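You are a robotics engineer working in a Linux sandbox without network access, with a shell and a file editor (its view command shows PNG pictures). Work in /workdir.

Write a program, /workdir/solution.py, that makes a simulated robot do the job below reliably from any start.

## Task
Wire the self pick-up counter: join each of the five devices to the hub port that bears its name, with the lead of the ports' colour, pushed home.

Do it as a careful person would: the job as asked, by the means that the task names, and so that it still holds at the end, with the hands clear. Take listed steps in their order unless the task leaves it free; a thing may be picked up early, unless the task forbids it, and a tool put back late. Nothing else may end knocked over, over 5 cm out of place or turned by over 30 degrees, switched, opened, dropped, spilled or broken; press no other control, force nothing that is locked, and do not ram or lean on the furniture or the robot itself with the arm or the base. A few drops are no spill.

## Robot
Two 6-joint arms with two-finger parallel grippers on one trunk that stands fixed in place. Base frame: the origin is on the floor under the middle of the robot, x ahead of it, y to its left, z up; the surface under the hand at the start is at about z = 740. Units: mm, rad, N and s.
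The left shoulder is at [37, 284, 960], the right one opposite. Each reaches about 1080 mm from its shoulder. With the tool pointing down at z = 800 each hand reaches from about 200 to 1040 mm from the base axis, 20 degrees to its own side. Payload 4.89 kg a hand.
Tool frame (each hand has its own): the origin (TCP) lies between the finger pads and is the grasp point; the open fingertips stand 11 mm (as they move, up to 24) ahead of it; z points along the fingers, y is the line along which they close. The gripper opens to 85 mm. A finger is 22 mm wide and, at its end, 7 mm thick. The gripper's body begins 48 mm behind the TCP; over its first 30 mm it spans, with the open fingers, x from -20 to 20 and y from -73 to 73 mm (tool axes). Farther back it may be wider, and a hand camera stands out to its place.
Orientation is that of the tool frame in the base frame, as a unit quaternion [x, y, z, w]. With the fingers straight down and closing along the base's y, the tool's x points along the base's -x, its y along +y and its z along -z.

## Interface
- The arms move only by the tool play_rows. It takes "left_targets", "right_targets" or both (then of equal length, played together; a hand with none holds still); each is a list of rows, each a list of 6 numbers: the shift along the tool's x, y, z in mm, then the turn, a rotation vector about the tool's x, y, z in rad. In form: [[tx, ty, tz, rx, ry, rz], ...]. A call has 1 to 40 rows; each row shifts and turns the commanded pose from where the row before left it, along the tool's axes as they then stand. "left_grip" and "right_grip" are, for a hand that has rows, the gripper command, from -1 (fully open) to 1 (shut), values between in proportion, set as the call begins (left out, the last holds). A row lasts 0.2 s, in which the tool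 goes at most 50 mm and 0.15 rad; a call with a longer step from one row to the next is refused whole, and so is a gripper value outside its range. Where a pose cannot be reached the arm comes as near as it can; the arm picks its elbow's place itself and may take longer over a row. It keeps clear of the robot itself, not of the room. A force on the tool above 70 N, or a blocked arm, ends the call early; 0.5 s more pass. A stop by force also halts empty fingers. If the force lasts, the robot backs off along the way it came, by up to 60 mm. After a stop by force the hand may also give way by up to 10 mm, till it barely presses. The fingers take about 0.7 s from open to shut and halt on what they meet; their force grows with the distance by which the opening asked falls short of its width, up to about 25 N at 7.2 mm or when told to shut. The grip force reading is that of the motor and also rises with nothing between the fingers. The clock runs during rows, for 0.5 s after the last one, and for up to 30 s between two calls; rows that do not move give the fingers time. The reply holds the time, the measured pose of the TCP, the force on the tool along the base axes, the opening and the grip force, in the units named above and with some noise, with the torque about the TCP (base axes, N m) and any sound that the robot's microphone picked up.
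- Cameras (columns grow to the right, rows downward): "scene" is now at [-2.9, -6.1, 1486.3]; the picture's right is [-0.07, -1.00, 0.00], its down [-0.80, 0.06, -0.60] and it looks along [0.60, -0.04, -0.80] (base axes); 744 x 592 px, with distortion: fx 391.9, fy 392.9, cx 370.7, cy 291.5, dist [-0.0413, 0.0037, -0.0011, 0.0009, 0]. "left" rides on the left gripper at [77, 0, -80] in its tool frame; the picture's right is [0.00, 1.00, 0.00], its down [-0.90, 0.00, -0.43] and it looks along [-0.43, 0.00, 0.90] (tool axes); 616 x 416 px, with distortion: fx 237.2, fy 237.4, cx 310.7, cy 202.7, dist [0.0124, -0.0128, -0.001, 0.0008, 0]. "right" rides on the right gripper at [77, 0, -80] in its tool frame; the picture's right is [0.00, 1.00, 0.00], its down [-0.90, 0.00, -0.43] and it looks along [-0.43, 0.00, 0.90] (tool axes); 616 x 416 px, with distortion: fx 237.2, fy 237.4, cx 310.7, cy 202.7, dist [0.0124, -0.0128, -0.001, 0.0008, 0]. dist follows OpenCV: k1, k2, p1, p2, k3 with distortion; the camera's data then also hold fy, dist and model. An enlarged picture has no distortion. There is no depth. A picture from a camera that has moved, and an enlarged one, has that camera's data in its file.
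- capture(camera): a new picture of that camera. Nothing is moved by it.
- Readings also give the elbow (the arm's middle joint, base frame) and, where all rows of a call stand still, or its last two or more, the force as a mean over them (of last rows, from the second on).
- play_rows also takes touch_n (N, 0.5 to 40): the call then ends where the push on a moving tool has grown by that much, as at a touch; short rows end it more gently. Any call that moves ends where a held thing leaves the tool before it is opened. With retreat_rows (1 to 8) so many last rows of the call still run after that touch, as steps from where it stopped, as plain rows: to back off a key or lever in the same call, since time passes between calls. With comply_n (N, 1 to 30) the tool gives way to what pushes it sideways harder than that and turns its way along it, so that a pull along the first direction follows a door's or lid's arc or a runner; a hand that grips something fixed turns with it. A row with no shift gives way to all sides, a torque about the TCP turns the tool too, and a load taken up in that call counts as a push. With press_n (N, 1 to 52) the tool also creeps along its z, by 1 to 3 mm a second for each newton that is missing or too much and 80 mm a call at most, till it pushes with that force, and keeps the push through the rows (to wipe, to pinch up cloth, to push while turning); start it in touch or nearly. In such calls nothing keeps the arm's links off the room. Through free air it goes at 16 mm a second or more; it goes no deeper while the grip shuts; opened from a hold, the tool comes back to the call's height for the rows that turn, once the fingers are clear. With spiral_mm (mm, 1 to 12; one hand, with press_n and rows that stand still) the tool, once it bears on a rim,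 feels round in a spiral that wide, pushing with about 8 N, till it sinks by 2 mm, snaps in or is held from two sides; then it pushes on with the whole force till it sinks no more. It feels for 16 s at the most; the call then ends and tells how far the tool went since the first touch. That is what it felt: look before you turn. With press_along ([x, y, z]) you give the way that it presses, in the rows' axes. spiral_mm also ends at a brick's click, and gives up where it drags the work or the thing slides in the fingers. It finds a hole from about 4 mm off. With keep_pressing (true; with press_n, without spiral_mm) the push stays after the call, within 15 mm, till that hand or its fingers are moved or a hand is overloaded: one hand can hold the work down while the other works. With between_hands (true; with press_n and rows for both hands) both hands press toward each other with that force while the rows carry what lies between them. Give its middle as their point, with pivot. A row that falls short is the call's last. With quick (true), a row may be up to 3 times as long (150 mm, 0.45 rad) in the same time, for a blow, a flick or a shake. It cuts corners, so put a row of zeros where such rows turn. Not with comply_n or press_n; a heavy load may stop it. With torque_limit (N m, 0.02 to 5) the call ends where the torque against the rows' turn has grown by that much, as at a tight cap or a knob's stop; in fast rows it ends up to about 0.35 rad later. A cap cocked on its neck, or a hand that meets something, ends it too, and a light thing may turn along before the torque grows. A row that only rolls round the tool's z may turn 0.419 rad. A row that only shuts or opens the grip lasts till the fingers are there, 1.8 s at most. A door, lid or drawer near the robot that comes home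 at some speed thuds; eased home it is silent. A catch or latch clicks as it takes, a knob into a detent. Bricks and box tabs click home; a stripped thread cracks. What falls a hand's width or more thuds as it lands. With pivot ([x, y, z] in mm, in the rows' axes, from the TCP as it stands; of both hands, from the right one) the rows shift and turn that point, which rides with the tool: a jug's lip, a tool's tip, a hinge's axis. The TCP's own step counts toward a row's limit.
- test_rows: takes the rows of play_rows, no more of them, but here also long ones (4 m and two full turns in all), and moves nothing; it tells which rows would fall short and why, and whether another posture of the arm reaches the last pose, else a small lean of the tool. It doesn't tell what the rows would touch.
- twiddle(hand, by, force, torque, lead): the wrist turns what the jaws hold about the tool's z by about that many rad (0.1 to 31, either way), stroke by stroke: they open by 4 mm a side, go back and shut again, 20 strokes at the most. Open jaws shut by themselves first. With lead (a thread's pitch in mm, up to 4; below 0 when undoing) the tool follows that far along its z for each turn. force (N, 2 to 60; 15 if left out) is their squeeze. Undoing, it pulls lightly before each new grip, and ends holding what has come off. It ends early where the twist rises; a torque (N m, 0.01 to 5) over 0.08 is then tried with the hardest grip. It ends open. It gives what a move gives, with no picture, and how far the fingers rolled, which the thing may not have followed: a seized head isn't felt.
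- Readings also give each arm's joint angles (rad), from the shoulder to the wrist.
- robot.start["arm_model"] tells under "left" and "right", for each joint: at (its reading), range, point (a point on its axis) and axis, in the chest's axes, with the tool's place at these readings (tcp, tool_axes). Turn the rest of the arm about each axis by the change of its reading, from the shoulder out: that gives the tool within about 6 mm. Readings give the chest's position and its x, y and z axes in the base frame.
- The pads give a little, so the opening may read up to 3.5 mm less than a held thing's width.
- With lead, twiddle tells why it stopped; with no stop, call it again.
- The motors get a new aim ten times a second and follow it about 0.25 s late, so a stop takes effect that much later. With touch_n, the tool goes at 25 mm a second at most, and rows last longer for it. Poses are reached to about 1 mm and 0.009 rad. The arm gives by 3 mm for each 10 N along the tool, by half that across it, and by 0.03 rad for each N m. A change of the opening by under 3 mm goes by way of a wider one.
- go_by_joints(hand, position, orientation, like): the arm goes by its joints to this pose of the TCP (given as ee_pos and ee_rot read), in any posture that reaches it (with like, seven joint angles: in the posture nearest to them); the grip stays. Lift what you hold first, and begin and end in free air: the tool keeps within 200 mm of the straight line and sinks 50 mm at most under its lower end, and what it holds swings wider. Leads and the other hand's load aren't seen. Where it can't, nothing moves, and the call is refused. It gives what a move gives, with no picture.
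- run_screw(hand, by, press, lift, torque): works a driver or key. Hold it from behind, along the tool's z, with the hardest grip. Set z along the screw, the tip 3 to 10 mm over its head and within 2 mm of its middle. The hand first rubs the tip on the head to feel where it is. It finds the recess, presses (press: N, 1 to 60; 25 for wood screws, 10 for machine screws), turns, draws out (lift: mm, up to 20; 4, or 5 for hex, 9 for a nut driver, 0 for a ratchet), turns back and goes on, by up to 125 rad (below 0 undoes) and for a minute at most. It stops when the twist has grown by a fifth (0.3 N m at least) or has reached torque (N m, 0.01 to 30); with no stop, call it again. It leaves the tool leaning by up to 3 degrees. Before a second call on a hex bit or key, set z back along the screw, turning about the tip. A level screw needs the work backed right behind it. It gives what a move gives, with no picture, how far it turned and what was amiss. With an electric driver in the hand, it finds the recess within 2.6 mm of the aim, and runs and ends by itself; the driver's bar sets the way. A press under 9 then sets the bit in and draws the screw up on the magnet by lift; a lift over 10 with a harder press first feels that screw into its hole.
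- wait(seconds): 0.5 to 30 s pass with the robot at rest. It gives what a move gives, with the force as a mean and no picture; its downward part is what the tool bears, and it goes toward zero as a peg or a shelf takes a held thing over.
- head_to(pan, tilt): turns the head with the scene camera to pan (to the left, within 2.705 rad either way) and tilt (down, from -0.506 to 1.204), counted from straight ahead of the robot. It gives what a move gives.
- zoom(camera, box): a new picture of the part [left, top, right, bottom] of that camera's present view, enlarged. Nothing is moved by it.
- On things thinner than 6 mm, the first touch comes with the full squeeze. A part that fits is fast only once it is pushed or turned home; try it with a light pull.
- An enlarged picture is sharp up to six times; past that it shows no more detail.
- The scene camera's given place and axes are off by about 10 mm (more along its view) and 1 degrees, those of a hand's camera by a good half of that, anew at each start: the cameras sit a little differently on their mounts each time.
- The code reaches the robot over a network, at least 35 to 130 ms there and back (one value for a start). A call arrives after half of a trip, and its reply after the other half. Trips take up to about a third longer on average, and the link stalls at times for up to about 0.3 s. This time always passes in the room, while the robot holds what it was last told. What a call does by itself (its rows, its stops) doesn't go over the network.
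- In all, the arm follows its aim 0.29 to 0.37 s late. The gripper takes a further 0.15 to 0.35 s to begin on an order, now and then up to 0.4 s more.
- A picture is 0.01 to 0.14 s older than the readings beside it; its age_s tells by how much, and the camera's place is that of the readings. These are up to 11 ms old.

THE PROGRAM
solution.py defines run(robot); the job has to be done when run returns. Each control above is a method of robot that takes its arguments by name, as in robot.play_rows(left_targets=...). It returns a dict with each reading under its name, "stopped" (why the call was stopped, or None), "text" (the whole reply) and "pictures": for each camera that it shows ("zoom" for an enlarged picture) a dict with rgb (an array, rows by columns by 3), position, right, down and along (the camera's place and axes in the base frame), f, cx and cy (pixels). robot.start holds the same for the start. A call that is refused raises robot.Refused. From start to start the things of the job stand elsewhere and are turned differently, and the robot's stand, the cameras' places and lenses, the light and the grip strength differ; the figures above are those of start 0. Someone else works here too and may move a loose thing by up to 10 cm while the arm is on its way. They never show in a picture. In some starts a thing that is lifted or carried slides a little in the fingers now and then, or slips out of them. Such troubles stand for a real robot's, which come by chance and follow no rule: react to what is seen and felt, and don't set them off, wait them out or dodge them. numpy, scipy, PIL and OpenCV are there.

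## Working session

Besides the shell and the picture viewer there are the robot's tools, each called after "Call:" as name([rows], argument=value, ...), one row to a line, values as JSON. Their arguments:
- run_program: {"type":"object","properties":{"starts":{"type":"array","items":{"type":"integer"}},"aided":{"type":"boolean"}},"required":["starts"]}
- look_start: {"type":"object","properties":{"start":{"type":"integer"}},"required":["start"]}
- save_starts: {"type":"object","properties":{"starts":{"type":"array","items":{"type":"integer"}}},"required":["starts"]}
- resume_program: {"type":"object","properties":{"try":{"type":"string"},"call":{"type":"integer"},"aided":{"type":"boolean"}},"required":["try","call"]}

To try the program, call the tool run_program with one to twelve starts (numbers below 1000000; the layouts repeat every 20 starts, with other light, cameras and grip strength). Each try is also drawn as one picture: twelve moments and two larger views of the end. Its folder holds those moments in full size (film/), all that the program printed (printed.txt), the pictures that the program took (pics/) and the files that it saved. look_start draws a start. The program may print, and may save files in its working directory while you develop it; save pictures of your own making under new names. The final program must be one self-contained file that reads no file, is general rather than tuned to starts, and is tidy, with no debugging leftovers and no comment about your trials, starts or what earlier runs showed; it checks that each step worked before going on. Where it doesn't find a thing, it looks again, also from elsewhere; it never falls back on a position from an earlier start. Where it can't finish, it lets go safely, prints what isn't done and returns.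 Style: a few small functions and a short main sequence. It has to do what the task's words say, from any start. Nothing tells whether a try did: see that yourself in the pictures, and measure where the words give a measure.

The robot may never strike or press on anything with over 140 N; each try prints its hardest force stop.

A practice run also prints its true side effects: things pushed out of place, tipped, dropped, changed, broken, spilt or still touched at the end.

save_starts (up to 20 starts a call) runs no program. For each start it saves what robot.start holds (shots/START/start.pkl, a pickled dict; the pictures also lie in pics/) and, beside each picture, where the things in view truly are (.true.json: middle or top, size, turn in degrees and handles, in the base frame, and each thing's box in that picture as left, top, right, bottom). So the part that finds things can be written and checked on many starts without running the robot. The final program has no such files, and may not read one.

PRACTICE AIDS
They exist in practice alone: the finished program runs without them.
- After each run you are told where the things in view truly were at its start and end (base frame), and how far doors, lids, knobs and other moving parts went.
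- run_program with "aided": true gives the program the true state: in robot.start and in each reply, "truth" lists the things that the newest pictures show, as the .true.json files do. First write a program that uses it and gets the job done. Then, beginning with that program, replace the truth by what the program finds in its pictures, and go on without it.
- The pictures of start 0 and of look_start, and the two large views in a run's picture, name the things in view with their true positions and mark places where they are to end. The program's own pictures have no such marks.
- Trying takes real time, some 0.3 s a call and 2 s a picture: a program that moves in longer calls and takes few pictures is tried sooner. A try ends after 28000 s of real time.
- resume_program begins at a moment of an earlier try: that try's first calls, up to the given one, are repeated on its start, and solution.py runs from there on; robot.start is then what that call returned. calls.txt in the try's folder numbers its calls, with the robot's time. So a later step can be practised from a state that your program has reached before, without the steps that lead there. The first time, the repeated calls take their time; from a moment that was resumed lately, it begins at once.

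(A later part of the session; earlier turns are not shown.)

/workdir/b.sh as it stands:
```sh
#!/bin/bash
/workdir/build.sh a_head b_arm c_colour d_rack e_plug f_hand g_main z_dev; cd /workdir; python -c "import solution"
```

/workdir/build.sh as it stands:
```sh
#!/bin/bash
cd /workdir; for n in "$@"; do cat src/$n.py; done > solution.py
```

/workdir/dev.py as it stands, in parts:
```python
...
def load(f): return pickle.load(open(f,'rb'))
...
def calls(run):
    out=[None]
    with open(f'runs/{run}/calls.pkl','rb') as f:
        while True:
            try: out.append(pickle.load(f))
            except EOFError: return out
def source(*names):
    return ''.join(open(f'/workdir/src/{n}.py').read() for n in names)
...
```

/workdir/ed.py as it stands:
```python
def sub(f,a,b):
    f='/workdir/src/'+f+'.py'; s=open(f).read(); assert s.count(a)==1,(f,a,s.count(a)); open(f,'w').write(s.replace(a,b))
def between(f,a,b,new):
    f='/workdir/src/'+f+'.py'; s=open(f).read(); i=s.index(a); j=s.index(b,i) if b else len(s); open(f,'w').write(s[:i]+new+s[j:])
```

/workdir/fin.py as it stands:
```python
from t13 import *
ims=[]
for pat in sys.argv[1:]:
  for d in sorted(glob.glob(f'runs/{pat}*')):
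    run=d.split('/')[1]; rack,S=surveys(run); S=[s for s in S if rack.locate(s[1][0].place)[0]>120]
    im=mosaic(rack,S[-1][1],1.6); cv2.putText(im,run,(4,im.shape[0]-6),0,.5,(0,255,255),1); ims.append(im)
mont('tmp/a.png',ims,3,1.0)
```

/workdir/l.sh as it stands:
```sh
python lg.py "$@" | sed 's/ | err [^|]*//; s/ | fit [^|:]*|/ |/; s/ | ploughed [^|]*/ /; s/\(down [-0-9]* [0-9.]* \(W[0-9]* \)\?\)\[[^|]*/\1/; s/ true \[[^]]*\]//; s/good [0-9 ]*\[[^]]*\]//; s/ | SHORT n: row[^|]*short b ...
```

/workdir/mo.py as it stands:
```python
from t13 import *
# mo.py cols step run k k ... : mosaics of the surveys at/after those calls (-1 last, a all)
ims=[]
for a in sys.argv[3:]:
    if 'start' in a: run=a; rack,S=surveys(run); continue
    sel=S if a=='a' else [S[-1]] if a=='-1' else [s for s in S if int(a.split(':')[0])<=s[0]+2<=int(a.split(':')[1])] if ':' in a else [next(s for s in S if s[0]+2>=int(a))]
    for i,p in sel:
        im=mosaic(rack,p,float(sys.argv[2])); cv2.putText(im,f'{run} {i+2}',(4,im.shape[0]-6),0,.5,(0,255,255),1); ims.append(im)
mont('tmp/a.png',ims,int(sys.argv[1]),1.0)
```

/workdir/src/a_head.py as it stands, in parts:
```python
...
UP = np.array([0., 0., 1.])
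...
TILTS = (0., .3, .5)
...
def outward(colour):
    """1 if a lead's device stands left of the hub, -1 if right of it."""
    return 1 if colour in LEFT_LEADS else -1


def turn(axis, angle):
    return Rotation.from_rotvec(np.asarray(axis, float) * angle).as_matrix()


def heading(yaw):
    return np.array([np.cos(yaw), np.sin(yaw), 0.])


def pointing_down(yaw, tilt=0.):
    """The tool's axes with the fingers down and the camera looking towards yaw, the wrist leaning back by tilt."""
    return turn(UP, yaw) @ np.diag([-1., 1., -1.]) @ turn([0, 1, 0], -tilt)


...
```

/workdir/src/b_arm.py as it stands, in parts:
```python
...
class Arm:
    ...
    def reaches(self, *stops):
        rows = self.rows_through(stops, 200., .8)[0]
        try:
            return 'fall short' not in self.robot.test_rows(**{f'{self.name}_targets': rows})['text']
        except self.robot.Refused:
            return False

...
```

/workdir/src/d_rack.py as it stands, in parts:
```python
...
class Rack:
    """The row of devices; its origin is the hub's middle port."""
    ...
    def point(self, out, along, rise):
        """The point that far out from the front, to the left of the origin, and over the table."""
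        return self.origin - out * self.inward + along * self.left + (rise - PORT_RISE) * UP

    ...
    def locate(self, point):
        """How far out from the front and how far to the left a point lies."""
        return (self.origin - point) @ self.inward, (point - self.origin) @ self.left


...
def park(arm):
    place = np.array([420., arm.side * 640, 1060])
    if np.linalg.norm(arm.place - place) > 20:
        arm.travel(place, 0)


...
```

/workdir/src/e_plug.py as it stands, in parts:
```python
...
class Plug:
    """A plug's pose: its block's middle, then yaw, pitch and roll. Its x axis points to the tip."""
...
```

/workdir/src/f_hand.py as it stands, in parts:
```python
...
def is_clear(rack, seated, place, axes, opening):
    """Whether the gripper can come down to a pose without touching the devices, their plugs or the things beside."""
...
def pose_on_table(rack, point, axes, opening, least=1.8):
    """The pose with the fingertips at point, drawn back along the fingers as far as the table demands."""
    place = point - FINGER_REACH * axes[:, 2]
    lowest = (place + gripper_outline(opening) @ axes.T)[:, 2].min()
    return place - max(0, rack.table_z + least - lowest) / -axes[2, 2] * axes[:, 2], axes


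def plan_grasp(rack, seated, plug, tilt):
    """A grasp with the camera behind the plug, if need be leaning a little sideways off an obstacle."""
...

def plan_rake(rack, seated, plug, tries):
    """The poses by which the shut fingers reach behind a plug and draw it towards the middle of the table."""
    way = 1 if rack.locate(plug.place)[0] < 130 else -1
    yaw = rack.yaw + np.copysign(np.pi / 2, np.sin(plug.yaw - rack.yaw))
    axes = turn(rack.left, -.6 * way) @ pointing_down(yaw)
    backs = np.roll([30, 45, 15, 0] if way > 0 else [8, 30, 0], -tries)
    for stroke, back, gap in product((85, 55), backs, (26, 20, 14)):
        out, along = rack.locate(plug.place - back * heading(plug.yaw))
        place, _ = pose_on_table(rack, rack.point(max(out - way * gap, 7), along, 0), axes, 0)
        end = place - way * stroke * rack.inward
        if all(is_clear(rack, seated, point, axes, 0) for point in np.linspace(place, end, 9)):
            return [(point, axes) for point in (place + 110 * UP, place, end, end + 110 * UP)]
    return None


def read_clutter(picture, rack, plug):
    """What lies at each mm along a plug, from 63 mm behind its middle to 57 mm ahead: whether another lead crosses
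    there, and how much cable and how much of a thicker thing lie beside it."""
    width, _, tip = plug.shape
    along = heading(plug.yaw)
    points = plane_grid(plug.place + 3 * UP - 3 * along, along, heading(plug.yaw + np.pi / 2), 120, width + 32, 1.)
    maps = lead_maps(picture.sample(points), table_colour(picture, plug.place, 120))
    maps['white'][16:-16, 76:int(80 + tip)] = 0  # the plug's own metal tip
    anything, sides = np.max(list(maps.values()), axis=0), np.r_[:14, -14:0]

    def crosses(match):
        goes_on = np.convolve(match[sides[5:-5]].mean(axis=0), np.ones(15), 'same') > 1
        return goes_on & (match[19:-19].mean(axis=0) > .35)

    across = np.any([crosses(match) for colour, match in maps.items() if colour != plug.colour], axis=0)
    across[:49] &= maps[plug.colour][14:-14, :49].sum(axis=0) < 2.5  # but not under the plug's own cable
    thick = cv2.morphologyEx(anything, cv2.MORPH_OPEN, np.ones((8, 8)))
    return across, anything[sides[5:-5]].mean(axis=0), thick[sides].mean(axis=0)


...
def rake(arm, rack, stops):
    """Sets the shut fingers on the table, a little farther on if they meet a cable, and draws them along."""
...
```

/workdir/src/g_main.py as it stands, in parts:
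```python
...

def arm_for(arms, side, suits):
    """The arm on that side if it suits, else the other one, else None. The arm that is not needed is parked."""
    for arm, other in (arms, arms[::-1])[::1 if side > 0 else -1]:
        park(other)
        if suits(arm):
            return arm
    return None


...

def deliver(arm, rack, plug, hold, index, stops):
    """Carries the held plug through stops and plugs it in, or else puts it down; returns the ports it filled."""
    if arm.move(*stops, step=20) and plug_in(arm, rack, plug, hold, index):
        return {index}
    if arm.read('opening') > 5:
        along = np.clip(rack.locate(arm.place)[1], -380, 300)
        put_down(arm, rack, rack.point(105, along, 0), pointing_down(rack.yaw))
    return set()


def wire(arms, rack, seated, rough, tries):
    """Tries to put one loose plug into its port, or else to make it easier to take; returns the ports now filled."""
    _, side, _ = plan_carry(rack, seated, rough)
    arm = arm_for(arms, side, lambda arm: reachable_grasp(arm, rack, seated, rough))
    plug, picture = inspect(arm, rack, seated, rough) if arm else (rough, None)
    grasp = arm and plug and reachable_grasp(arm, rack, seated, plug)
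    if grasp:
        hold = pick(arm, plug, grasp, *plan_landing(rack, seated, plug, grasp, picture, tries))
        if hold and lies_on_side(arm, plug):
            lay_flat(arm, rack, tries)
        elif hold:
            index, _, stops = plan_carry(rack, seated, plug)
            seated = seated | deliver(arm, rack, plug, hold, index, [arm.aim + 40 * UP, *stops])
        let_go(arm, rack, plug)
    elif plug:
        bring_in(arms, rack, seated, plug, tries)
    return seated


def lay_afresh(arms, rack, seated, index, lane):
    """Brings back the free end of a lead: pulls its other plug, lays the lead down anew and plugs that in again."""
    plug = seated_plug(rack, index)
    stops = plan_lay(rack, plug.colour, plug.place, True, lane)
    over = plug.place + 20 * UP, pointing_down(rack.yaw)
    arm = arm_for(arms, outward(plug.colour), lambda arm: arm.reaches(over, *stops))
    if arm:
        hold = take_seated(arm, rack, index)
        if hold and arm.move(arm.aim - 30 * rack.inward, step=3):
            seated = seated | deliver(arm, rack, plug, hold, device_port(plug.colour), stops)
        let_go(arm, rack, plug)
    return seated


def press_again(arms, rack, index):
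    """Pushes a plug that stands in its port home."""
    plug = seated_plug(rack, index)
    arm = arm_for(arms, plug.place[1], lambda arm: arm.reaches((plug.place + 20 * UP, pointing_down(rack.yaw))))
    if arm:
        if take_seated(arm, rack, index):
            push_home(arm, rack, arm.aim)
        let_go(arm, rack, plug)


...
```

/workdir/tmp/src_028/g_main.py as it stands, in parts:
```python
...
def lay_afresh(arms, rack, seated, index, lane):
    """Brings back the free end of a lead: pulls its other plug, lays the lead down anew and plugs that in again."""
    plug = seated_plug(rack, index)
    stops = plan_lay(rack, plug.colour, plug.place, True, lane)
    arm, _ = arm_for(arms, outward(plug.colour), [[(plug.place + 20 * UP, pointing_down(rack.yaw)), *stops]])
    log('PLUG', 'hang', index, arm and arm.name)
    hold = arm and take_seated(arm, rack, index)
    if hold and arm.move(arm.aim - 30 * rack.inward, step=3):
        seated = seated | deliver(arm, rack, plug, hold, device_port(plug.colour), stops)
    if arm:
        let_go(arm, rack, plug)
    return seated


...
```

Call:
run_program(starts=[100,101,102,103,104,105,106,107,108,109], aided=false)

```text
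start 100: the program ran to its end; ended at 565 s after 291 calls; force stops 0; side effects: none; picture: runs/029_start100/film.png
truly, at the start (base frame, mm): red lead middle [512.0, 51.0, 747.0]; red plug middle [557.0, 289.0, 746.0], turned -16.0 degrees; red plug middle [586.0, -165.0, 748.0], turned -138.0 degrees; purple lead middle [542.0, -67.0, 742.0]; purple plug middle [568.0, 161.0, 745.0], turned -9.0 degrees; purple plug middle [510.0, -294.0, 745.0], turned 173.0 degrees; yellow lead middle [513.0, -46.0, 744.0]; yellow plug middle [454.0, 187.0, 746.0], turned 11.0 degrees; yellow plug middle [597.0, -273.0, 746.0], turned -160.0 degrees; green lead middle [535.0, -157.0, 744.0]; green plug middle [489.0, 102.0, 745.0], turned 12.0 degrees; green plug middle [569.0, -418.0, 745.0], turned -171.0 degrees; white lead middle [397.0, 12.0, 742.0]; white plug middle [409.0, 272.0, 745.0], turned -2.0 degrees; white plug middle [387.0, -248.0, 745.0], turned 178.0 degrees; battery middle [511.0, -517.0, 767.0], turned -90.0 degrees
truly, at the end (base frame, mm): red lead middle [489.0, 164.0, 754.0]; red plug middle [612.0, 265.0, 775.0], turned -90.0 degrees; red plug middle [612.0, 63.0, 775.0], turned -90.0 degrees; purple lead middle [494.0, -150.0, 759.0]; purple plug middle [612.0, -69.0, 775.0], turned -90.0 degrees; purple plug middle [611.0, -192.0, 775.0], turned -90.0 degrees; yellow lead middle [486.0, 95.0, 756.0]; yellow plug middle [613.0, 160.0, 775.0], turned -90.0 degrees; yellow plug middle [613.0, 19.0, 775.0], turned -90.0 degrees; green lead middle [496.0, -210.0, 756.0]; green plug middle [614.0, -113.0, 775.0], turned -90.0 degrees; green plug middle [614.0, -366.0, 775.0], turned -90.0 degrees; white lead middle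 [489.0, -152.0, 755.0]; white plug middle [610.0, -25.0, 775.0], turned -90.0 degrees; white plug middle [610.0, -281.0, 775.0], turned -90.0 degrees; tag barrel middle [421.0, -621.0, 772.0], turned -90.0 degrees
All five leads are plugged in.

start 101: the program ran to its end; ended at 681 s after 333 calls; force stops 0; side effects: none; picture: runs/029_start101/film.png
truly, at the start (base frame, mm): red lead middle [489.0, 75.0, 743.0]; red plug middle [480.0, 327.0, 746.0], turned 1.0 degrees; red plug middle [501.0, -177.0, 746.0], turned 178.0 degrees; purple lead middle [443.0, -72.0, 742.0]; purple plug middle [431.0, 160.0, 745.0], turned 4.0 degrees; purple plug middle [457.0, -303.0, 745.0], turned -177.0 degrees; yellow lead middle [451.0, 135.0, 743.0]; yellow plug middle [419.0, 376.0, 746.0], turned 7.0 degrees; yellow plug middle [467.0, -107.0, 746.0], turned 179.0 degrees; green lead middle [352.0, 66.0, 742.0]; green plug middle [331.0, 329.0, 745.0], turned 4.0 degrees; green plug middle [371.0, -197.0, 745.0], turned -176.0 degrees; white lead middle [273.0, -25.0, 742.0]; white plug middle [277.0, 235.0, 745.0], turned -1.0 degrees; white plug middle [271.0, -285.0, 745.0], turned 179.0 degrees
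truly, at the end (base frame, mm): red lead middle [389.0, 249.0, 754.0]; red plug middle [512.0, 163.0, 776.0], turned -90.0 degrees; red plug middle [512.0, 364.0, 775.0], turned -88.0 degrees; purple lead middle [393.0, -28.0, 757.0]; purple plug middle [511.0, 31.0, 775.0], turned -90.0 degrees; purple plug middle [511.0, -92.0, 775.0], turned -90.0 degrees; yellow lead middle [386.0, 190.0, 756.0]; yellow plug middle [513.0, 260.0, 775.0], turned -90.0 degrees; yellow plug middle [513.0, 119.0, 775.0], turned -90.0 degrees; green lead middle [387.0, -143.0, 755.0]; green plug middle [514.0, -13.0, 775.0], turned -90.0 degrees; green plug middle [514.0, -266.0, 775.0], turned -90.0 degrees; white lead middle [388.0, -55.0, 757.0]; white plug middle [510.0, 75.0, 775.0], turned -90.0 degrees; white plug middle [510.0, -181.0, 775.0], turned -90.0 degrees; battery middle [411.0, -573.0, 767.0], turned -90.0 degrees
All five leads are plugged in.

start 102: the program ran to its end; ended at 520 s after 270 calls; force stops 0; side effects: none; picture: runs/029_start102/film.png
truly, at the start (base frame, mm): red lead middle [420.0, 9.0, 743.0]; red plug middle [412.0, 261.0, 746.0], turned 2.0 degrees; red plug middle [430.0, -242.0, 746.0], turned -178.0 degrees; purple lead middle [470.0, -229.0, 742.0]; purple plug middle [483.0, 2.0, 745.0], turned -3.0 degrees; purple plug middle [459.0, -460.0, 745.0], turned 177.0 degrees; yellow lead middle [358.0, -32.0, 743.0]; yellow plug middle [351.0, 211.0, 746.0], turned 1.0 degrees; yellow plug middle [363.0, -275.0, 746.0], turned -179.0 degrees; green lead middle [338.0, -199.0, 742.0]; green plug middle [325.0, 65.0, 745.0], turned 3.0 degrees; green plug middle [350.0, -462.0, 745.0], turned -177.0 degrees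; white lead middle [272.0, 33.0, 742.0]; white plug middle [282.0, 293.0, 745.0], turned -2.0 degrees; white plug middle [264.0, -227.0, 745.0], turned 178.0 degrees; battery middle [411.0, -517.0, 767.0], turned -90.0 degrees
truly, at the end (base frame, mm): red lead middle [388.0, 167.0, 754.0]; red plug middle [512.0, 265.0, 774.0], turned -90.0 degrees; red plug middle [512.0, 63.0, 775.0], turned -90.0 degrees; purple lead middle [395.0, -143.0, 756.0]; purple plug middle [512.0, -69.0, 775.0], turned -90.0 degrees; purple plug middle [512.0, -192.0, 775.0], turned -90.0 degrees; yellow lead middle [386.0, 89.0, 756.0]; yellow plug middle [513.0, 160.0, 775.0], turned -90.0 degrees; yellow plug middle [513.0, 19.0, 775.0], turned -90.0 degrees; green lead middle [386.0, -242.0, 755.0]; green plug middle [514.0, -113.0, 775.0], turned -90.0 degrees; green plug middle [514.0, -366.0, 775.0], turned -90.0 degrees; white lead middle [388.0, -154.0, 758.0]; white plug middle [510.0, -25.0, 775.0], turned -90.0 degrees; white plug middle [510.0, -281.0, 775.0], turned -90.0 degrees; battery middle [411.0, -621.0, 767.0], turned -90.0 degrees
All five leads are plugged in.

start 103: the program ran to its end; ended at 633 s after 311 calls; force stops 0; side effects: none; picture: runs/029_start103/film.png
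truly, at the start (base frame, mm): red lead middle [483.0, -106.0, 743.0]; red plug middle [488.0, 145.0, 746.0], turned -1.0 degrees; red plug middle [480.0, -358.0, 746.0], turned 179.0 degrees; purple lead middle [425.0, -163.0, 742.0]; purple plug middle [422.0, 68.0, 745.0], turned -1.0 degrees; purple plug middle [419.0, -393.0, 745.0], turned 179.0 degrees; yellow lead middle [394.0, -77.0, 743.0]; yellow plug middle [345.0, 161.0, 746.0], turned 11.0 degrees; yellow plug middle [437.0, -316.0, 747.0], turned -173.0 degrees; green lead middle [340.0, -212.0, 742.0]; green plug middle [328.0, 52.0, 745.0], turned 2.0 degrees; green plug middle [351.0, -476.0, 745.0], turned -178.0 degrees; white lead middle [290.0, -4.0, 742.0]; white plug middle [283.0, 256.0, 745.0], turned 2.0 degrees; white plug middle [299.0, -265.0, 745.0], turned -178.0 degrees; battery middle [411.0, -567.0, 767.0], turned -90.0 degrees
truly, at the end (base frame, mm): red lead middle [388.0, 116.0, 754.0]; red plug middle [512.0, 215.0, 775.0], turned -90.0 degrees; red plug middle [512.0, 13.0, 775.0], turned -90.0 degrees; purple lead middle [395.0, -196.0, 755.0]; purple plug middle [511.0, -119.0, 774.0], turned -90.0 degrees; purple plug middle [511.0, -242.0, 775.0], turned -90.0 degrees; yellow lead middle [386.0, 39.0, 756.0]; yellow plug middle [513.0, 110.0, 775.0], turned -90.0 degrees; yellow plug middle [513.0, -31.0, 774.0], turned -90.0 degrees; green lead middle [386.0, -287.0, 756.0]; green plug middle [514.0, -163.0, 775.0], turned -90.0 degrees; green plug middle [514.0, -416.0, 775.0], turned -90.0 degrees; white lead middle [388.0, -207.0, 757.0]; white plug middle [510.0, -75.0, 775.0], turned -90.0 degrees; white plug middle [510.0, -331.0, 774.0], turned -90.0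 degrees; battery middle [411.0, -619.0, 767.0], turned -90.0 degrees
All five leads are plugged in.

start 104: the program ran to its end; ended at 537 s after 274 calls; force stops 0; side effects: none; picture: runs/029_start104/film.png
truly, at the start (base frame, mm): red lead middle [439.0, -20.0, 743.0]; red plug middle [438.0, 225.0, 746.0], turned 0.0 degrees; red plug middle [454.0, -258.0, 746.0], turned -158.0 degrees; purple lead middle [417.0, -156.0, 744.0]; purple plug middle [402.0, 67.0, 745.0], turned -11.0 degrees; purple plug middle [437.0, -382.0, 745.0], turned 177.0 degrees; yellow lead middle [400.0, 53.0, 743.0]; yellow plug middle [426.0, 294.0, 746.0], turned -6.0 degrees; yellow plug middle [377.0, -190.0, 746.0], turned 174.0 degrees; green lead middle [359.0, -105.0, 742.0]; green plug middle [397.0, 156.0, 745.0], turned -8.0 degrees; green plug middle [319.0, -366.0, 745.0], turned 172.0 degrees; white lead middle [295.0, 26.0, 742.0]; white plug middle [297.0, 286.0, 745.0], turned 0.0 degrees; white plug middle [296.0, -235.0, 745.0], turned 180.0 degrees; battery middle [411.0, -517.0, 767.0], turned -90.0 degrees
truly, at the end (base frame, mm): red lead middle [391.0, 169.0, 754.0]; red plug middle [512.0, 265.0, 775.0], turned -89.0 degrees; red plug middle [512.0, 63.0, 775.0], turned -90.0 degrees; purple lead middle [396.0, -138.0, 756.0]; purple plug middle [511.0, -69.0, 775.0], turned -90.0 degrees; purple plug middle [511.0, -192.0, 775.0], turned -90.0 degrees; yellow lead middle [387.0, 94.0, 756.0]; yellow plug middle [514.0, 160.0, 775.0], turned -90.0 degrees; yellow plug middle [514.0, 19.0, 775.0], turned -90.0 degrees; green lead middle [387.0, -244.0, 754.0]; green plug middle [514.0, -113.0, 775.0], turned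 -90.0 degrees; green plug middle [514.0, -366.0, 775.0], turned -90.0 degrees; white lead middle [387.0, -155.0, 756.0]; white plug middle [510.0, -25.0, 775.0], turned -90.0 degrees; white plug middle [510.0, -281.0, 775.0], turned -90.0 degrees; battery middle [411.0, -621.0, 767.0], turned -90.0 degrees
All five leads are plugged in.

start 105: the program ran to its end; ended at 546 s after 291 calls; force stops 0; side effects: none; picture: runs/029_start105/film.png
truly, at the start (base frame, mm): red lead middle [575.0, -45.0, 744.0]; red plug middle [603.0, 199.0, 746.0], turned 5.0 degrees; red plug middle [560.0, -284.0, 746.0], turned -162.0 degrees; purple lead middle [578.0, -153.0, 742.0]; purple plug middle [577.0, 78.0, 745.0], turned 0.0 degrees; purple plug middle [582.0, -384.0, 745.0], turned -179.0 degrees; yellow lead middle [517.0, 33.0, 743.0]; yellow plug middle [522.0, 276.0, 746.0], turned -1.0 degrees; yellow plug middle [510.0, -211.0, 746.0], turned 179.0 degrees; green lead middle [440.0, -12.0, 742.0]; green plug middle [467.0, 251.0, 745.0], turned -6.0 degrees; green plug middle [411.0, -274.0, 745.0], turned 174.0 degrees; white lead middle [541.0, -43.0, 742.0]; white plug middle [558.0, 217.0, 745.0], turned -4.0 degrees; white plug middle [526.0, -303.0, 745.0], turned 176.0 degrees; battery middle [561.0, -517.0, 767.0], turned -90.0 degrees
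truly, at the end (base frame, mm): red lead middle [538.0, 171.0, 756.0]; red plug middle [662.0, 265.0, 775.0], turned -90.0 degrees; red plug middle [661.0, 63.0, 776.0], turned -90.0 degrees; purple lead middle [544.0, -128.0, 756.0]; purple plug middle [662.0, -69.0, 775.0], turned -90.0 degrees; purple plug middle [661.0, -192.0, 774.0], turned -90.0 degrees; yellow lead middle [537.0, 97.0, 758.0]; yellow plug middle [663.0, 160.0, 776.0], turned -90.0 degrees; yellow plug middle [663.0, 19.0, 775.0], turned -90.0 degrees; green lead middle [536.0, -243.0, 756.0]; green plug middle [664.0, -113.0, 775.0], turned -90.0 degrees; green plug middle [664.0, -366.0, 775.0], turned -90.0 degrees; white lead middle [538.0, -155.0, 755.0]; white plug middle [660.0, -25.0, 775.0], turned -90.0 degrees; white plug middle [660.0, -281.0, 774.0], turned -90.0 degrees; tag barrel middle [471.0, -621.0, 772.0], turned -90.0 degrees
All five leads are plugged in.

start 106: the program ran to its end; ended at 535 s after 274 calls; force stops 0; side effects: none; picture: runs/029_start106/film.png
truly, at the start (base frame, mm): red lead middle [599.0, 47.0, 743.0]; red plug middle [576.0, 296.0, 746.0], turned 3.0 degrees; red plug middle [592.0, -203.0, 746.0], turned 172.0 degrees; purple lead middle [633.0, -129.0, 742.0]; purple plug middle [638.0, 103.0, 745.0], turned -1.0 degrees; purple plug middle [629.0, -360.0, 745.0], turned 179.0 degrees; yellow lead middle [559.0, -35.0, 743.0]; yellow plug middle [514.0, 203.0, 746.0], turned 17.0 degrees; yellow plug middle [581.0, -277.0, 746.0], turned -178.0 degrees; green lead middle [445.0, -100.0, 742.0]; green plug middle [475.0, 163.0, 745.0], turned -7.0 degrees; green plug middle [415.0, -362.0, 745.0], turned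 173.0 degrees; white lead middle [433.0, 10.0, 742.0]; white plug middle [449.0, 270.0, 745.0], turned -3.0 degrees; white plug middle [419.0, -250.0, 745.0], turned 177.0 degrees; battery middle [561.0, -517.0, 767.0], turned -90.0 degrees
truly, at the end (base frame, mm): red lead middle [539.0, 170.0, 754.0]; red plug middle [662.0, 265.0, 775.0], turned -90.0 degrees; red plug middle [662.0, 63.0, 775.0], turned -90.0 degrees; purple lead middle [544.0, -132.0, 756.0]; purple plug middle [661.0, -69.0, 775.0], turned -90.0 degrees; purple plug middle [661.0, -193.0, 775.0], turned -88.0 degrees; yellow lead middle [537.0, 91.0, 756.0]; yellow plug middle [664.0, 160.0, 775.0], turned -90.0 degrees; yellow plug middle [663.0, 19.0, 775.0], turned -90.0 degrees; green lead middle [536.0, -242.0, 756.0]; green plug middle [664.0, -113.0, 775.0], turned -90.0 degrees; green plug middle [664.0, -366.0, 775.0], turned -90.0 degrees; white lead middle [538.0, -157.0, 758.0]; white plug middle [660.0, -25.0, 776.0], turned -90.0 degrees; white plug middle [660.0, -281.0, 775.0], turned -90.0 degrees; tag barrel middle [471.0, -621.0, 772.0], turned -90.0 degrees
All five leads are plugged in.

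start 107: the program ran to its end; ended at 606 s after 309 calls; force stops 0; side effects: none; picture: runs/029_start107/film.png
truly, at the start (base frame, mm): red lead middle [406.0, 174.0, 743.0]; red plug middle [398.0, 425.0, 746.0], turned 1.0 degrees; red plug middle [410.0, -78.0, 746.0], turned -179.0 degrees; purple lead middle [384.0, -8.0, 742.0]; purple plug middle [375.0, 223.0, 745.0], turned 2.0 degrees; purple plug middle [394.0, -239.0, 745.0], turned -178.0 degrees; yellow lead middle [324.0, 163.0, 743.0]; yellow plug middle [341.0, 405.0, 746.0], turned -4.0 degrees; yellow plug middle [306.0, -80.0, 746.0], turned 176.0 degrees; green lead middle [342.0, -37.0, 743.0]; green plug middle [404.0, 217.0, 746.0], turned -23.0 degrees; green plug middle [331.0, -298.0, 745.0], turned -180.0 degrees; white lead middle [234.0, 161.0, 742.0]; white plug middle [245.0, -99.0, 745.0], turned -178.0 degrees
truly, at the end (base frame, mm): red lead middle [338.0, 317.0, 755.0]; red plug middle [462.0, 415.0, 775.0], turned -90.0 degrees; red plug middle [462.0, 213.0, 775.0], turned -90.0 degrees; purple lead middle [349.0, -14.0, 758.0]; purple plug middle [461.0, 81.0, 775.0], turned -90.0 degrees; purple plug middle [461.0, -42.0, 775.0], turned -90.0 degrees; yellow lead middle [336.0, 240.0, 756.0]; yellow plug middle [463.0, 310.0, 775.0], turned -90.0 degrees; yellow plug middle [464.0, 169.0, 775.0], turned -90.0 degrees; green lead middle [337.0, -81.0, 756.0]; green plug middle [464.0, 37.0, 775.0], turned -90.0 degrees; green plug middle [464.0, -216.0, 775.0], turned -90.0 degrees; white lead middle [338.0, -7.0, 758.0]; white plug middle [460.0, 125.0, 775.0], turned -90.0 degrees; white plug middle [460.0, -131.0, 775.0], turned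 -90.0 degrees; battery middle [361.0, -523.0, 767.0], turned -90.0 degrees
All five leads are plugged in.

start 108: the program ran to its end; ended at 567 s after 283 calls; force stops 0; side effects: none; picture: runs/029_start108/film.png
truly, at the start (base frame, mm): red lead middle [500.0, -11.0, 743.0]; red plug middle [531.0, 237.0, 746.0], turned -7.0 degrees; red plug middle [472.0, -258.0, 746.0], turned 178.0 degrees; purple lead middle [504.0, -44.0, 742.0]; purple plug middle [469.0, 182.0, 745.0], turned 5.0 degrees; purple plug middle [530.0, -272.0, 745.0], turned -179.0 degrees; yellow lead middle [406.0, -57.0, 744.0]; yellow plug middle [403.0, 187.0, 746.0], turned -1.0 degrees; yellow plug middle [386.0, -298.0, 747.0], turned 168.0 degrees; green lead middle [406.0, -190.0, 742.0]; green plug middle [368.0, 72.0, 745.0], turned 8.0 degrees; green plug middle [443.0, -451.0, 745.0], turned -172.0 degrees; white lead middle [322.0, -33.0, 742.0]; white plug middle [326.0, 227.0, 745.0], turned -1.0 degrees; white plug middle [320.0, -294.0, 745.0], turned 179.0 degrees; battery middle [461.0, -517.0, 767.0], turned -90.0 degrees
truly, at the end (base frame, mm): red lead middle [438.0, 168.0, 755.0]; red plug middle [562.0, 265.0, 775.0], turned -89.0 degrees; red plug middle [562.0, 63.0, 775.0], turned -90.0 degrees; purple lead middle [444.0, -149.0, 759.0]; purple plug middle [561.0, -69.0, 775.0], turned -90.0 degrees; purple plug middle [562.0, -192.0, 775.0], turned -90.0 degrees; yellow lead middle [436.0, 89.0, 756.0]; yellow plug middle [563.0, 160.0, 775.0], turned -90.0 degrees; yellow plug middle [563.0, 19.0, 775.0], turned -90.0 degrees; green lead middle [445.0, -210.0, 756.0]; green plug middle [564.0, -113.0, 775.0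], turned -90.0 degrees; green plug middle [564.0, -366.0, 775.0], turned -90.0 degrees; white lead middle [439.0, -152.0, 755.0]; white plug middle [560.0, -25.0, 775.0], turned -89.0 degrees; white plug middle [560.0, -281.0, 775.0], turned -90.0 degrees; battery middle [461.0, -621.0, 767.0], turned -90.0 degrees
All five leads are plugged in.

start 109: the program ran to its end; ended at 521 s after 270 calls; force stops 0; side effects: none; picture: runs/029_start109/film.png
truly, at the start (base frame, mm): red lead middle [555.0, 50.0, 743.0]; red plug middle [524.0, 299.0, 746.0], turned 7.0 degrees; red plug middle [588.0, -200.0, 746.0], turned -173.0 degrees; purple lead middle [494.0, -122.0, 742.0]; purple plug middle [519.0, 109.0, 745.0], turned -6.0 degrees; purple plug middle [470.0, -352.0, 745.0], turned 174.0 degrees; yellow lead middle [459.0, 97.0, 743.0]; yellow plug middle [432.0, 339.0, 746.0], turned 6.0 degrees; yellow plug middle [481.0, -145.0, 746.0], turned -174.0 degrees; green lead middle [412.0, -57.0, 742.0]; green plug middle [434.0, 199.0, 745.0], turned 10.0 degrees; green plug middle [389.0, -314.0, 745.0], turned -179.0 degrees; white lead middle [403.0, 8.0, 743.0]; white plug middle [378.0, 266.0, 745.0], turned 6.0 degrees; white plug middle [452.0, -248.0, 745.0], turned -172.0 degrees; battery middle [511.0, -467.0, 767.0], turned -90.0 degrees
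truly, at the end (base frame, mm): red lead middle [489.0, 218.0, 755.0]; red plug middle [612.0, 315.0, 775.0], turned -90.0 degrees; red plug middle [612.0, 113.0, 775.0], turned -90.0 degrees; purple lead middle [494.0, -81.0, 756.0]; purple plug middle [611.0, -19.0, 775.0], turned -90.0 degrees; purple plug middle [612.0, -142.0, 775.0], turned -90.0 degrees; yellow lead middle [486.0, 139.0, 756.0]; yellow plug middle [614.0, 210.0, 775.0], turned -90.0 degrees; yellow plug middle [614.0, 69.0, 775.0], turned -90.0 degrees; green lead middle [486.0, -193.0, 756.0]; green plug middle [614.0, -63.0, 775.0], turned -90.0 degrees; green plug middle [614.0, -316.0, 775.0], turned -90.0 degrees; white lead middle [489.0, -108.0, 756.0]; white plug middle [610.0, 25.0, 775.0], turned -89.0 degrees; white plug middle [610.0, -231.0, 775.0], turned -90.0 degrees; tag barrel middle [421.0, -623.0, 772.0], turned -90.0 degrees
All five leads are plugged in.
```

```bash
cd /workdir; sh l.sh 029; python fin.py 029
```

```text
029_start100 [29]y [53] yellow [109. 116.] t0 (3, '') | down 44 2.7 | slid 12.0 | grip 14.6 | rejected [74]yP [98]r [122]r [145]g [169]g [192]w [215]w [238]p [262]p GAPS [0.0, 0.4, -0.4, 0.0, -0.4, 0.8, 0.4, 0.8, 0.0, 0.0] 
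029_start101 [29]y [53]y [76] red [45. 251.] t0 (0, '') [84] red [46. 253.] t1 (0, '') | fit left [46. 252.1] z6.6 ypr [92. -0. 1.] d0.009 [97] red [45. 253.] t2 (0, '') [105] red [45. 253.] t3 (0, '') [113] red [45. 253.] t4 (0, '') [121]rD [133]rPD [160]rP [184]p [207]p [230] green [152. -308.] t0 (9, '') | down 0 0 | slid 0.8 | grip 11.2 | push [-11.8 0.3 0.4] | spiral SNAP [255]gP [279]w [304]w GAPS [-0.4, -0.4, -0.4, -0.4, 0.0, -0.4, -0.8, -0.4, -0.4, -0.8] 
029_start102 [29]y [53]y [76]r [100]r [123]p [146]p [169]g [192]g [215] white [261. -204.] t0 (8, '') | down 0 0 | slid 1.6 | grip 14.1 | push [-5.7 -1.2 -2.8] | spiral SNAP [241]w GAPS [0.0, 0.4, 0.0, 0.4, 0.4, 0.4, 0.0, 0.4, 0.4, -0.4] 
029_start103 [29]y [53]y [76]r [90]r [104]r [116]rP [141]rP [165]g [188]g [211]p [235]p [258]w [282]w GAPS [0.0, 0.4, -0.4, 0.0, -0.4, 0.4, -0.4, 0.0, 0.4, -0.8] 
029_start104 [29]y [53]yP [77]r [101]rP [125]p [149]pP [173]g [198]gP [222]w [245]w GAPS [-1.2, -1.2, -1.6, -1.2, -1.6, 0.4, 0.0, 0.4, 0.0, 0.0] 
029_start105 [29]y [53]y [76]r [100] red [119. 109.] t0 (2, '') | down -32 1.7 | slid 0.4 | grip 12.2 | push [-9.2 -0.3 0.4] | spiral SNAP [126]p [149]p [172]w [195] white [131. -2.] t0 (4, '') | down -44 2.4 W48 | grip 0.0 | rejected [215]w [238]g [262]g GAPS [-0.4, -0.4, -0.8, -0.8, -0.8, 0.0, 0.0, 0.4, 1.2, 0.0] 
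029_start106 [29]y [53]y [76]r [100]r [123] purple [49. -336.] t0 (7, '') | down 0 0 | slid 0.4 | grip 17.7 | push [-8.8 -1.6 -0.5] | spiral SNAP [148]p [171] green [262. -336.] t0 (9, '') | down 0 0 | slid 0.4 | grip 11.4 | push [-12.8 -0.5 -0.2] | spiral SNAP [196]gP [220]w [243] white [218. 2.] t0 (4, '') | down 0 0 | slid 1.2 | grip 13.9 | push [-6.5 -1. -1.7] | spiral SNAP GAPS [0.0, 0.0, -0.4, -0.4, 0.0, 0.8, 0.4, 0.8, 1.2, 0.4] 
029_start107 [29] yellow [136. 280.] t0 (1, '') SHORT 5.0 mm and 0.035 rad) | down 0 0 | slid -0.4 | grip 14.8 | push [-0.6 -0.2 -0.2] SNAP [53]y [76]r [100]rP [124]p [147]pP [171]g [195] green [30. -43.] t0 (6, '') | play_rows ['heard: pop'] | raked [209]pP [233]gP [257]w [280]w GAPS [0.0, 0.4, -0.4, 0.0, 0.4, 0.0, -0.4, -0.4, -0.4, -0.8] 
029_start108 [29]y [53]yP [77]r [101]rP [125]g [148]g [171]w [194]w [217]p [229]pP [254]p GAPS [-0.8, -0.4, -0.8, -0.8, -0.8, -0.4, -0.4, -0.4, -0.8, -1.2] 
029_start109 [29]y [53]yP [77]r [101]rP [125]p [148]p [171]w [194]w [217]g [240]gP GAPS [-1.2, -1.2, -1.2, -1.2, -0.8, 0.4, 0.0, 0.0, 0.0, -0.4]
```

View /workdir/tmp/a.png

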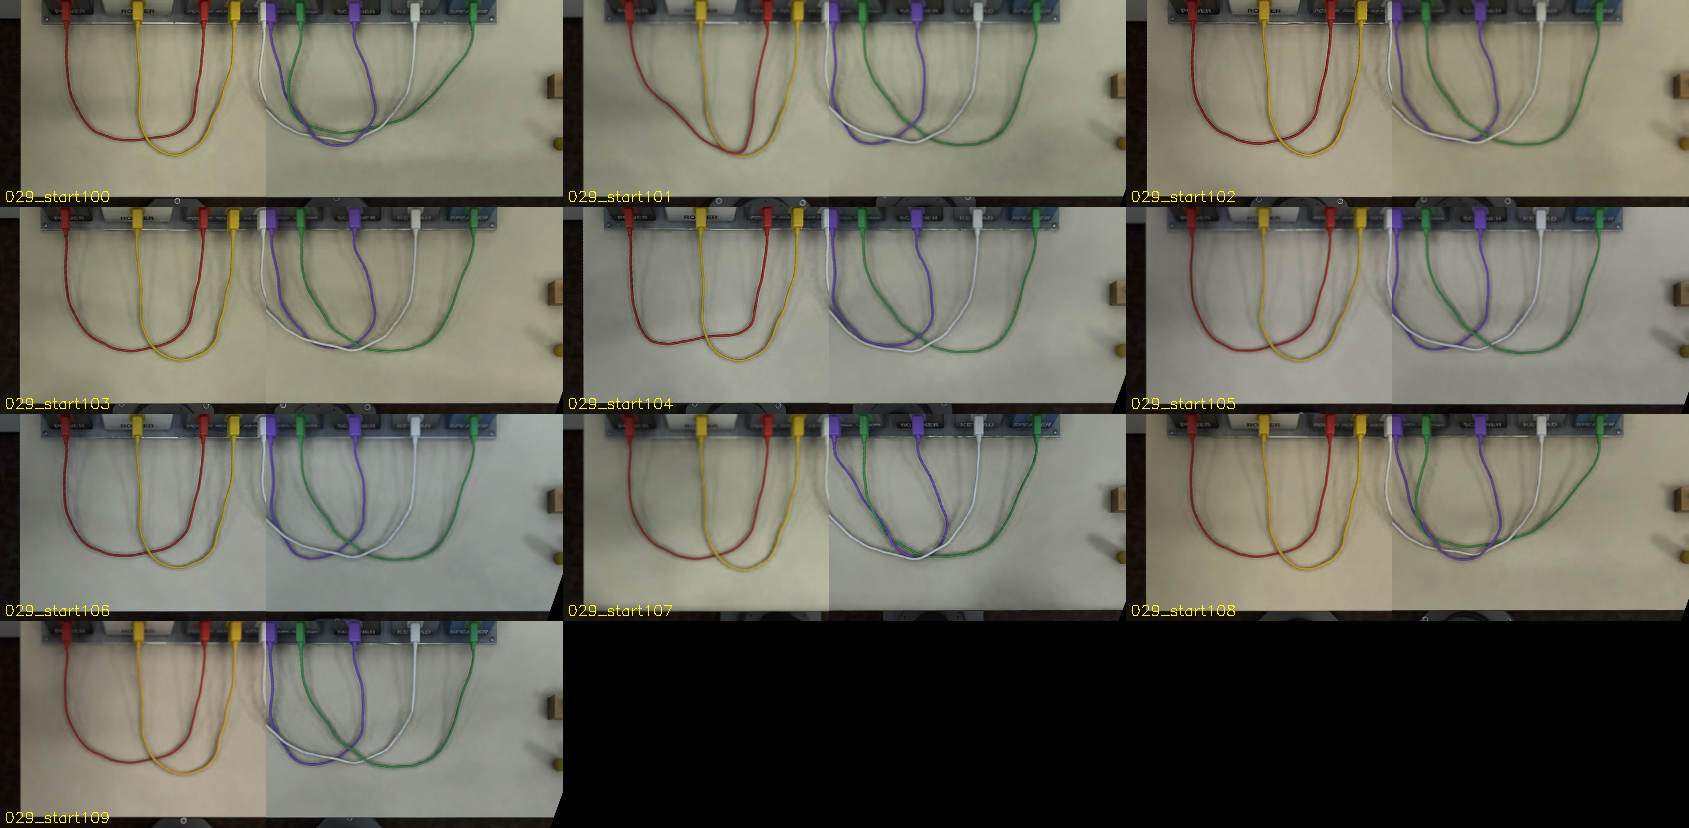

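```bash
cd /workdir && python - <<'E'
from t13 import *
exec(source('f_hand'))
C=calls('029_start101')
for i in range(76,98):
    n,kw,r=C[i]
    if n=='test_rows': print(i,list(kw),len(list(kw.values())[0]),r['text'][:420].replace('\n',' '))
    else: print(i,n,list(kw)[:1])
pose,m=load('runs/029_start101/calib.pkl'); rack=Rack(pose)
for o in (45,46,47):
  p=Plug('red',np.r_[rack.point(o,251,6),np.radians(90),0,0])
  print(o,[plan_grasp(rack,{1,3},p,t) is not None for t in TILTS], [ (s:=plan_rake(rack,{1,3},p,t)) and np.round(rack.locate(s[1][0])) for t in range(4)])
E
sed -n '/^\[76\]/,/^\[160\]/p' runs/029_start101/log.txt | cut -c1-150 | grep -v SURVEY | tail -22; python mo.py 3 1.6 029_start101 70:190
```

```text
76 zoom ['camera']
77 play_rows ['right_targets']
78 play_rows ['left_targets']
79 ['left_targets'] 6 left hand would fall short: row 5, 6 (row 5: the arm would meet the robot's body; short by 26.0 mm and 0.0 rad; no clear posture reaches the last pose from here; it does with the tool turned by [0.0, -0.262, 0.0] rad about the base axes)
80 ['right_targets'] 8 right hand would fall short: row 7, 8 (row 7: the arm would meet the other arm; short by 29.0 mm and 0.0 rad; another posture of the arm reaches the last pose)
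81 play_rows ['left_targets']
82 zoom ['camera']
83 play_rows ['right_targets']
84 zoom ['camera']
85 play_rows ['right_targets']
86 ['left_targets'] 11 every row is in reach
87 play_rows ['left_targets']
88 zoom ['camera']
89 play_rows ['left_targets']
90 zoom ['camera']
91 ['left_targets'] 4 left hand would fall short: row 3, 4 (row 3: the arm would meet the robot's body; short by 17.0 mm and 0.0 rad; no clear posture reaches the last pose from here; it does with the tool turned by [0.0, -0.262, 0.0] rad about the base axes)
92 play_rows ['left_targets']
93 ['right_targets'] 8 right hand would fall short: row 7, 8 (row 7: the arm would meet the other arm; short by 31.0 mm and 0.0 rad; another posture of the arm reaches the last pose)
94 play_rows ['right_targets']
95 zoom ['camera']
96 play_rows ['left_targets']
97 zoom ['camera']
45 [False, False, False] [array([ 36., 221.]), array([ 36., 236.]), array([ 36., 236.]), array([ 36., 251.])]
46 [True, True, False] [array([ 37., 221.]), array([ 37., 236.]), array([ 37., 236.]), array([ 37., 251.])]
47 [True, True, False] [array([ 38., 221.]), array([ 38., 236.]), array([ 38., 236.]), array([ 38., 251.])]
[76] PLUG red [ 45. 251.] tries 0 (0, '')
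[84] PLUG red [ 46. 253.] tries 1 (0, '')
[90]   fit left [ 46.  252.1] z6.6 ypr [92. -0.  1.] doubt 0.009
[97] PLUG red [ 45. 253.] tries 2 (0, '')
[105] PLUG red [ 45. 253.] tries 3 (0, '')
[113] PLUG red [ 45. 253.] tries 4 (0, '')
[121] PLUG red [  25. -252.] tries 0 (0, 'D')
[129]   raked
[133] PLUG red [ 104. -255.] tries 0 (0, 'D')
[139]   fit left [ 104.5 -254.2] z6.3 ypr [-94.  -1.   4.] doubt 0.007
[140]   down 32 3.1 
[140]   ploughed
[147]   slid 1.2 
[147]   grip 11.9
[154]   push [0.5 0.2 1. ] SNAP
```

View /workdir/tmp/a.png

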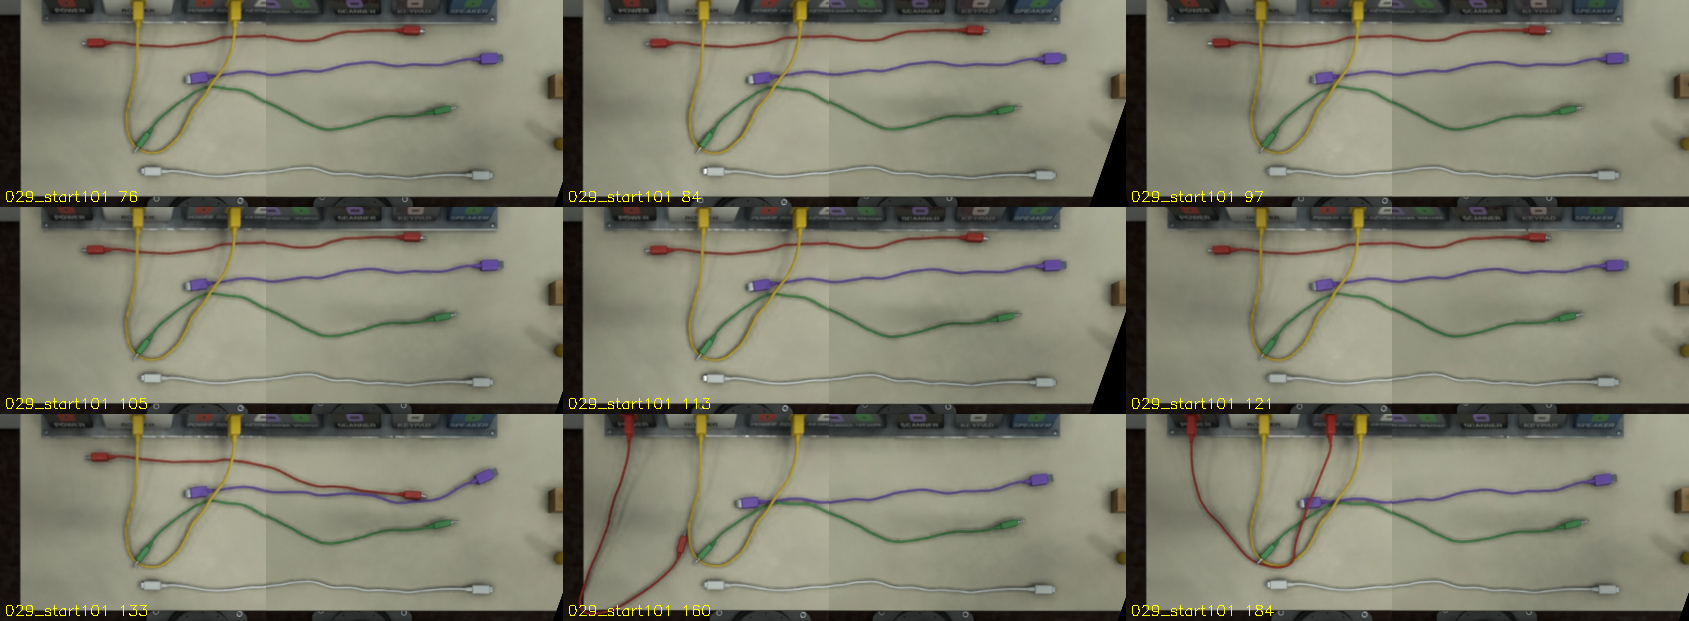

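```bash
cd /workdir && python - <<'E'
from ed import *
between('f_hand','def plan_rake(','def read_clutter(','''def plan_rake(arm, rack, seated, plug, tries):
    """The poses by which this arm's shut fingers reach behind a plug and draw it towards the table's middle."""
    way = 1 if rack.locate(plug.place)[0] < 130 else -1
    yaw = rack.yaw + np.copysign(np.pi / 2, np.sin(plug.yaw - rack.yaw))
    axes = turn(rack.left, -.6 * way) @ pointing_down(yaw)
    backs = np.roll([30, 45, 15, 0] if way > 0 else [8, 30, 0], -tries)
    for stroke, back, gap in product((85, 55, 35), backs, (26, 20, 14)):
        out, along = rack.locate(plug.place - back * heading(plug.yaw))
        place, _ = pose_on_table(rack, rack.point(max(out - way * gap, 7), along, 0), axes, 0)
        end = place - way * stroke * rack.inward
        stops = [(point, axes) for point in (place + 110 * UP, place, end, end + 110 * UP)]
        if all(is_clear(rack, seated, point, axes, 0) for point in np.linspace(place, end, 9)) and arm.reaches(*stops):
            return stops
    return None


''')
between('g_main','def arm_for(','def deliver(','''def arm_for(arms, side, plan):
    """The first arm, beginning on that side, for which plan finds a way, and that way. The other arm is parked."""
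    for arm, other in (arms, arms[::-1])[::1 if side > 0 else -1]:
        park(other)
        way = plan(arm)
        if way:
            return arm, way
    return None, None


def bring_in(arms, rack, seated, plug, tries):
    """Rakes a plug that can't be taken where it lies towards the middle of the table."""
    arm, stops = arm_for(arms, plug.place[1], lambda arm: plan_rake(arm, rack, seated, plug, tries))
    if arm:
        rake(arm, rack, stops)


''')
sub('g_main',"    arm = arm_for(arms, side, lambda","    arm, _ = arm_for(arms, side, lambda")
sub('g_main',"    arm = arm_for(arms, outward(","    arm, _ = arm_for(arms, outward(")
sub('g_main',"    arm = arm_for(arms, plug.place[1], lambda arm: arm.reaches((","    arm, _ = arm_for(arms, plug.place[1], lambda arm: arm.reaches((")
E
./b.sh; awk 'length>120{print FILENAME":"FNR": "length}' src/[a-g]_*.py
```

```text
(no output)
```

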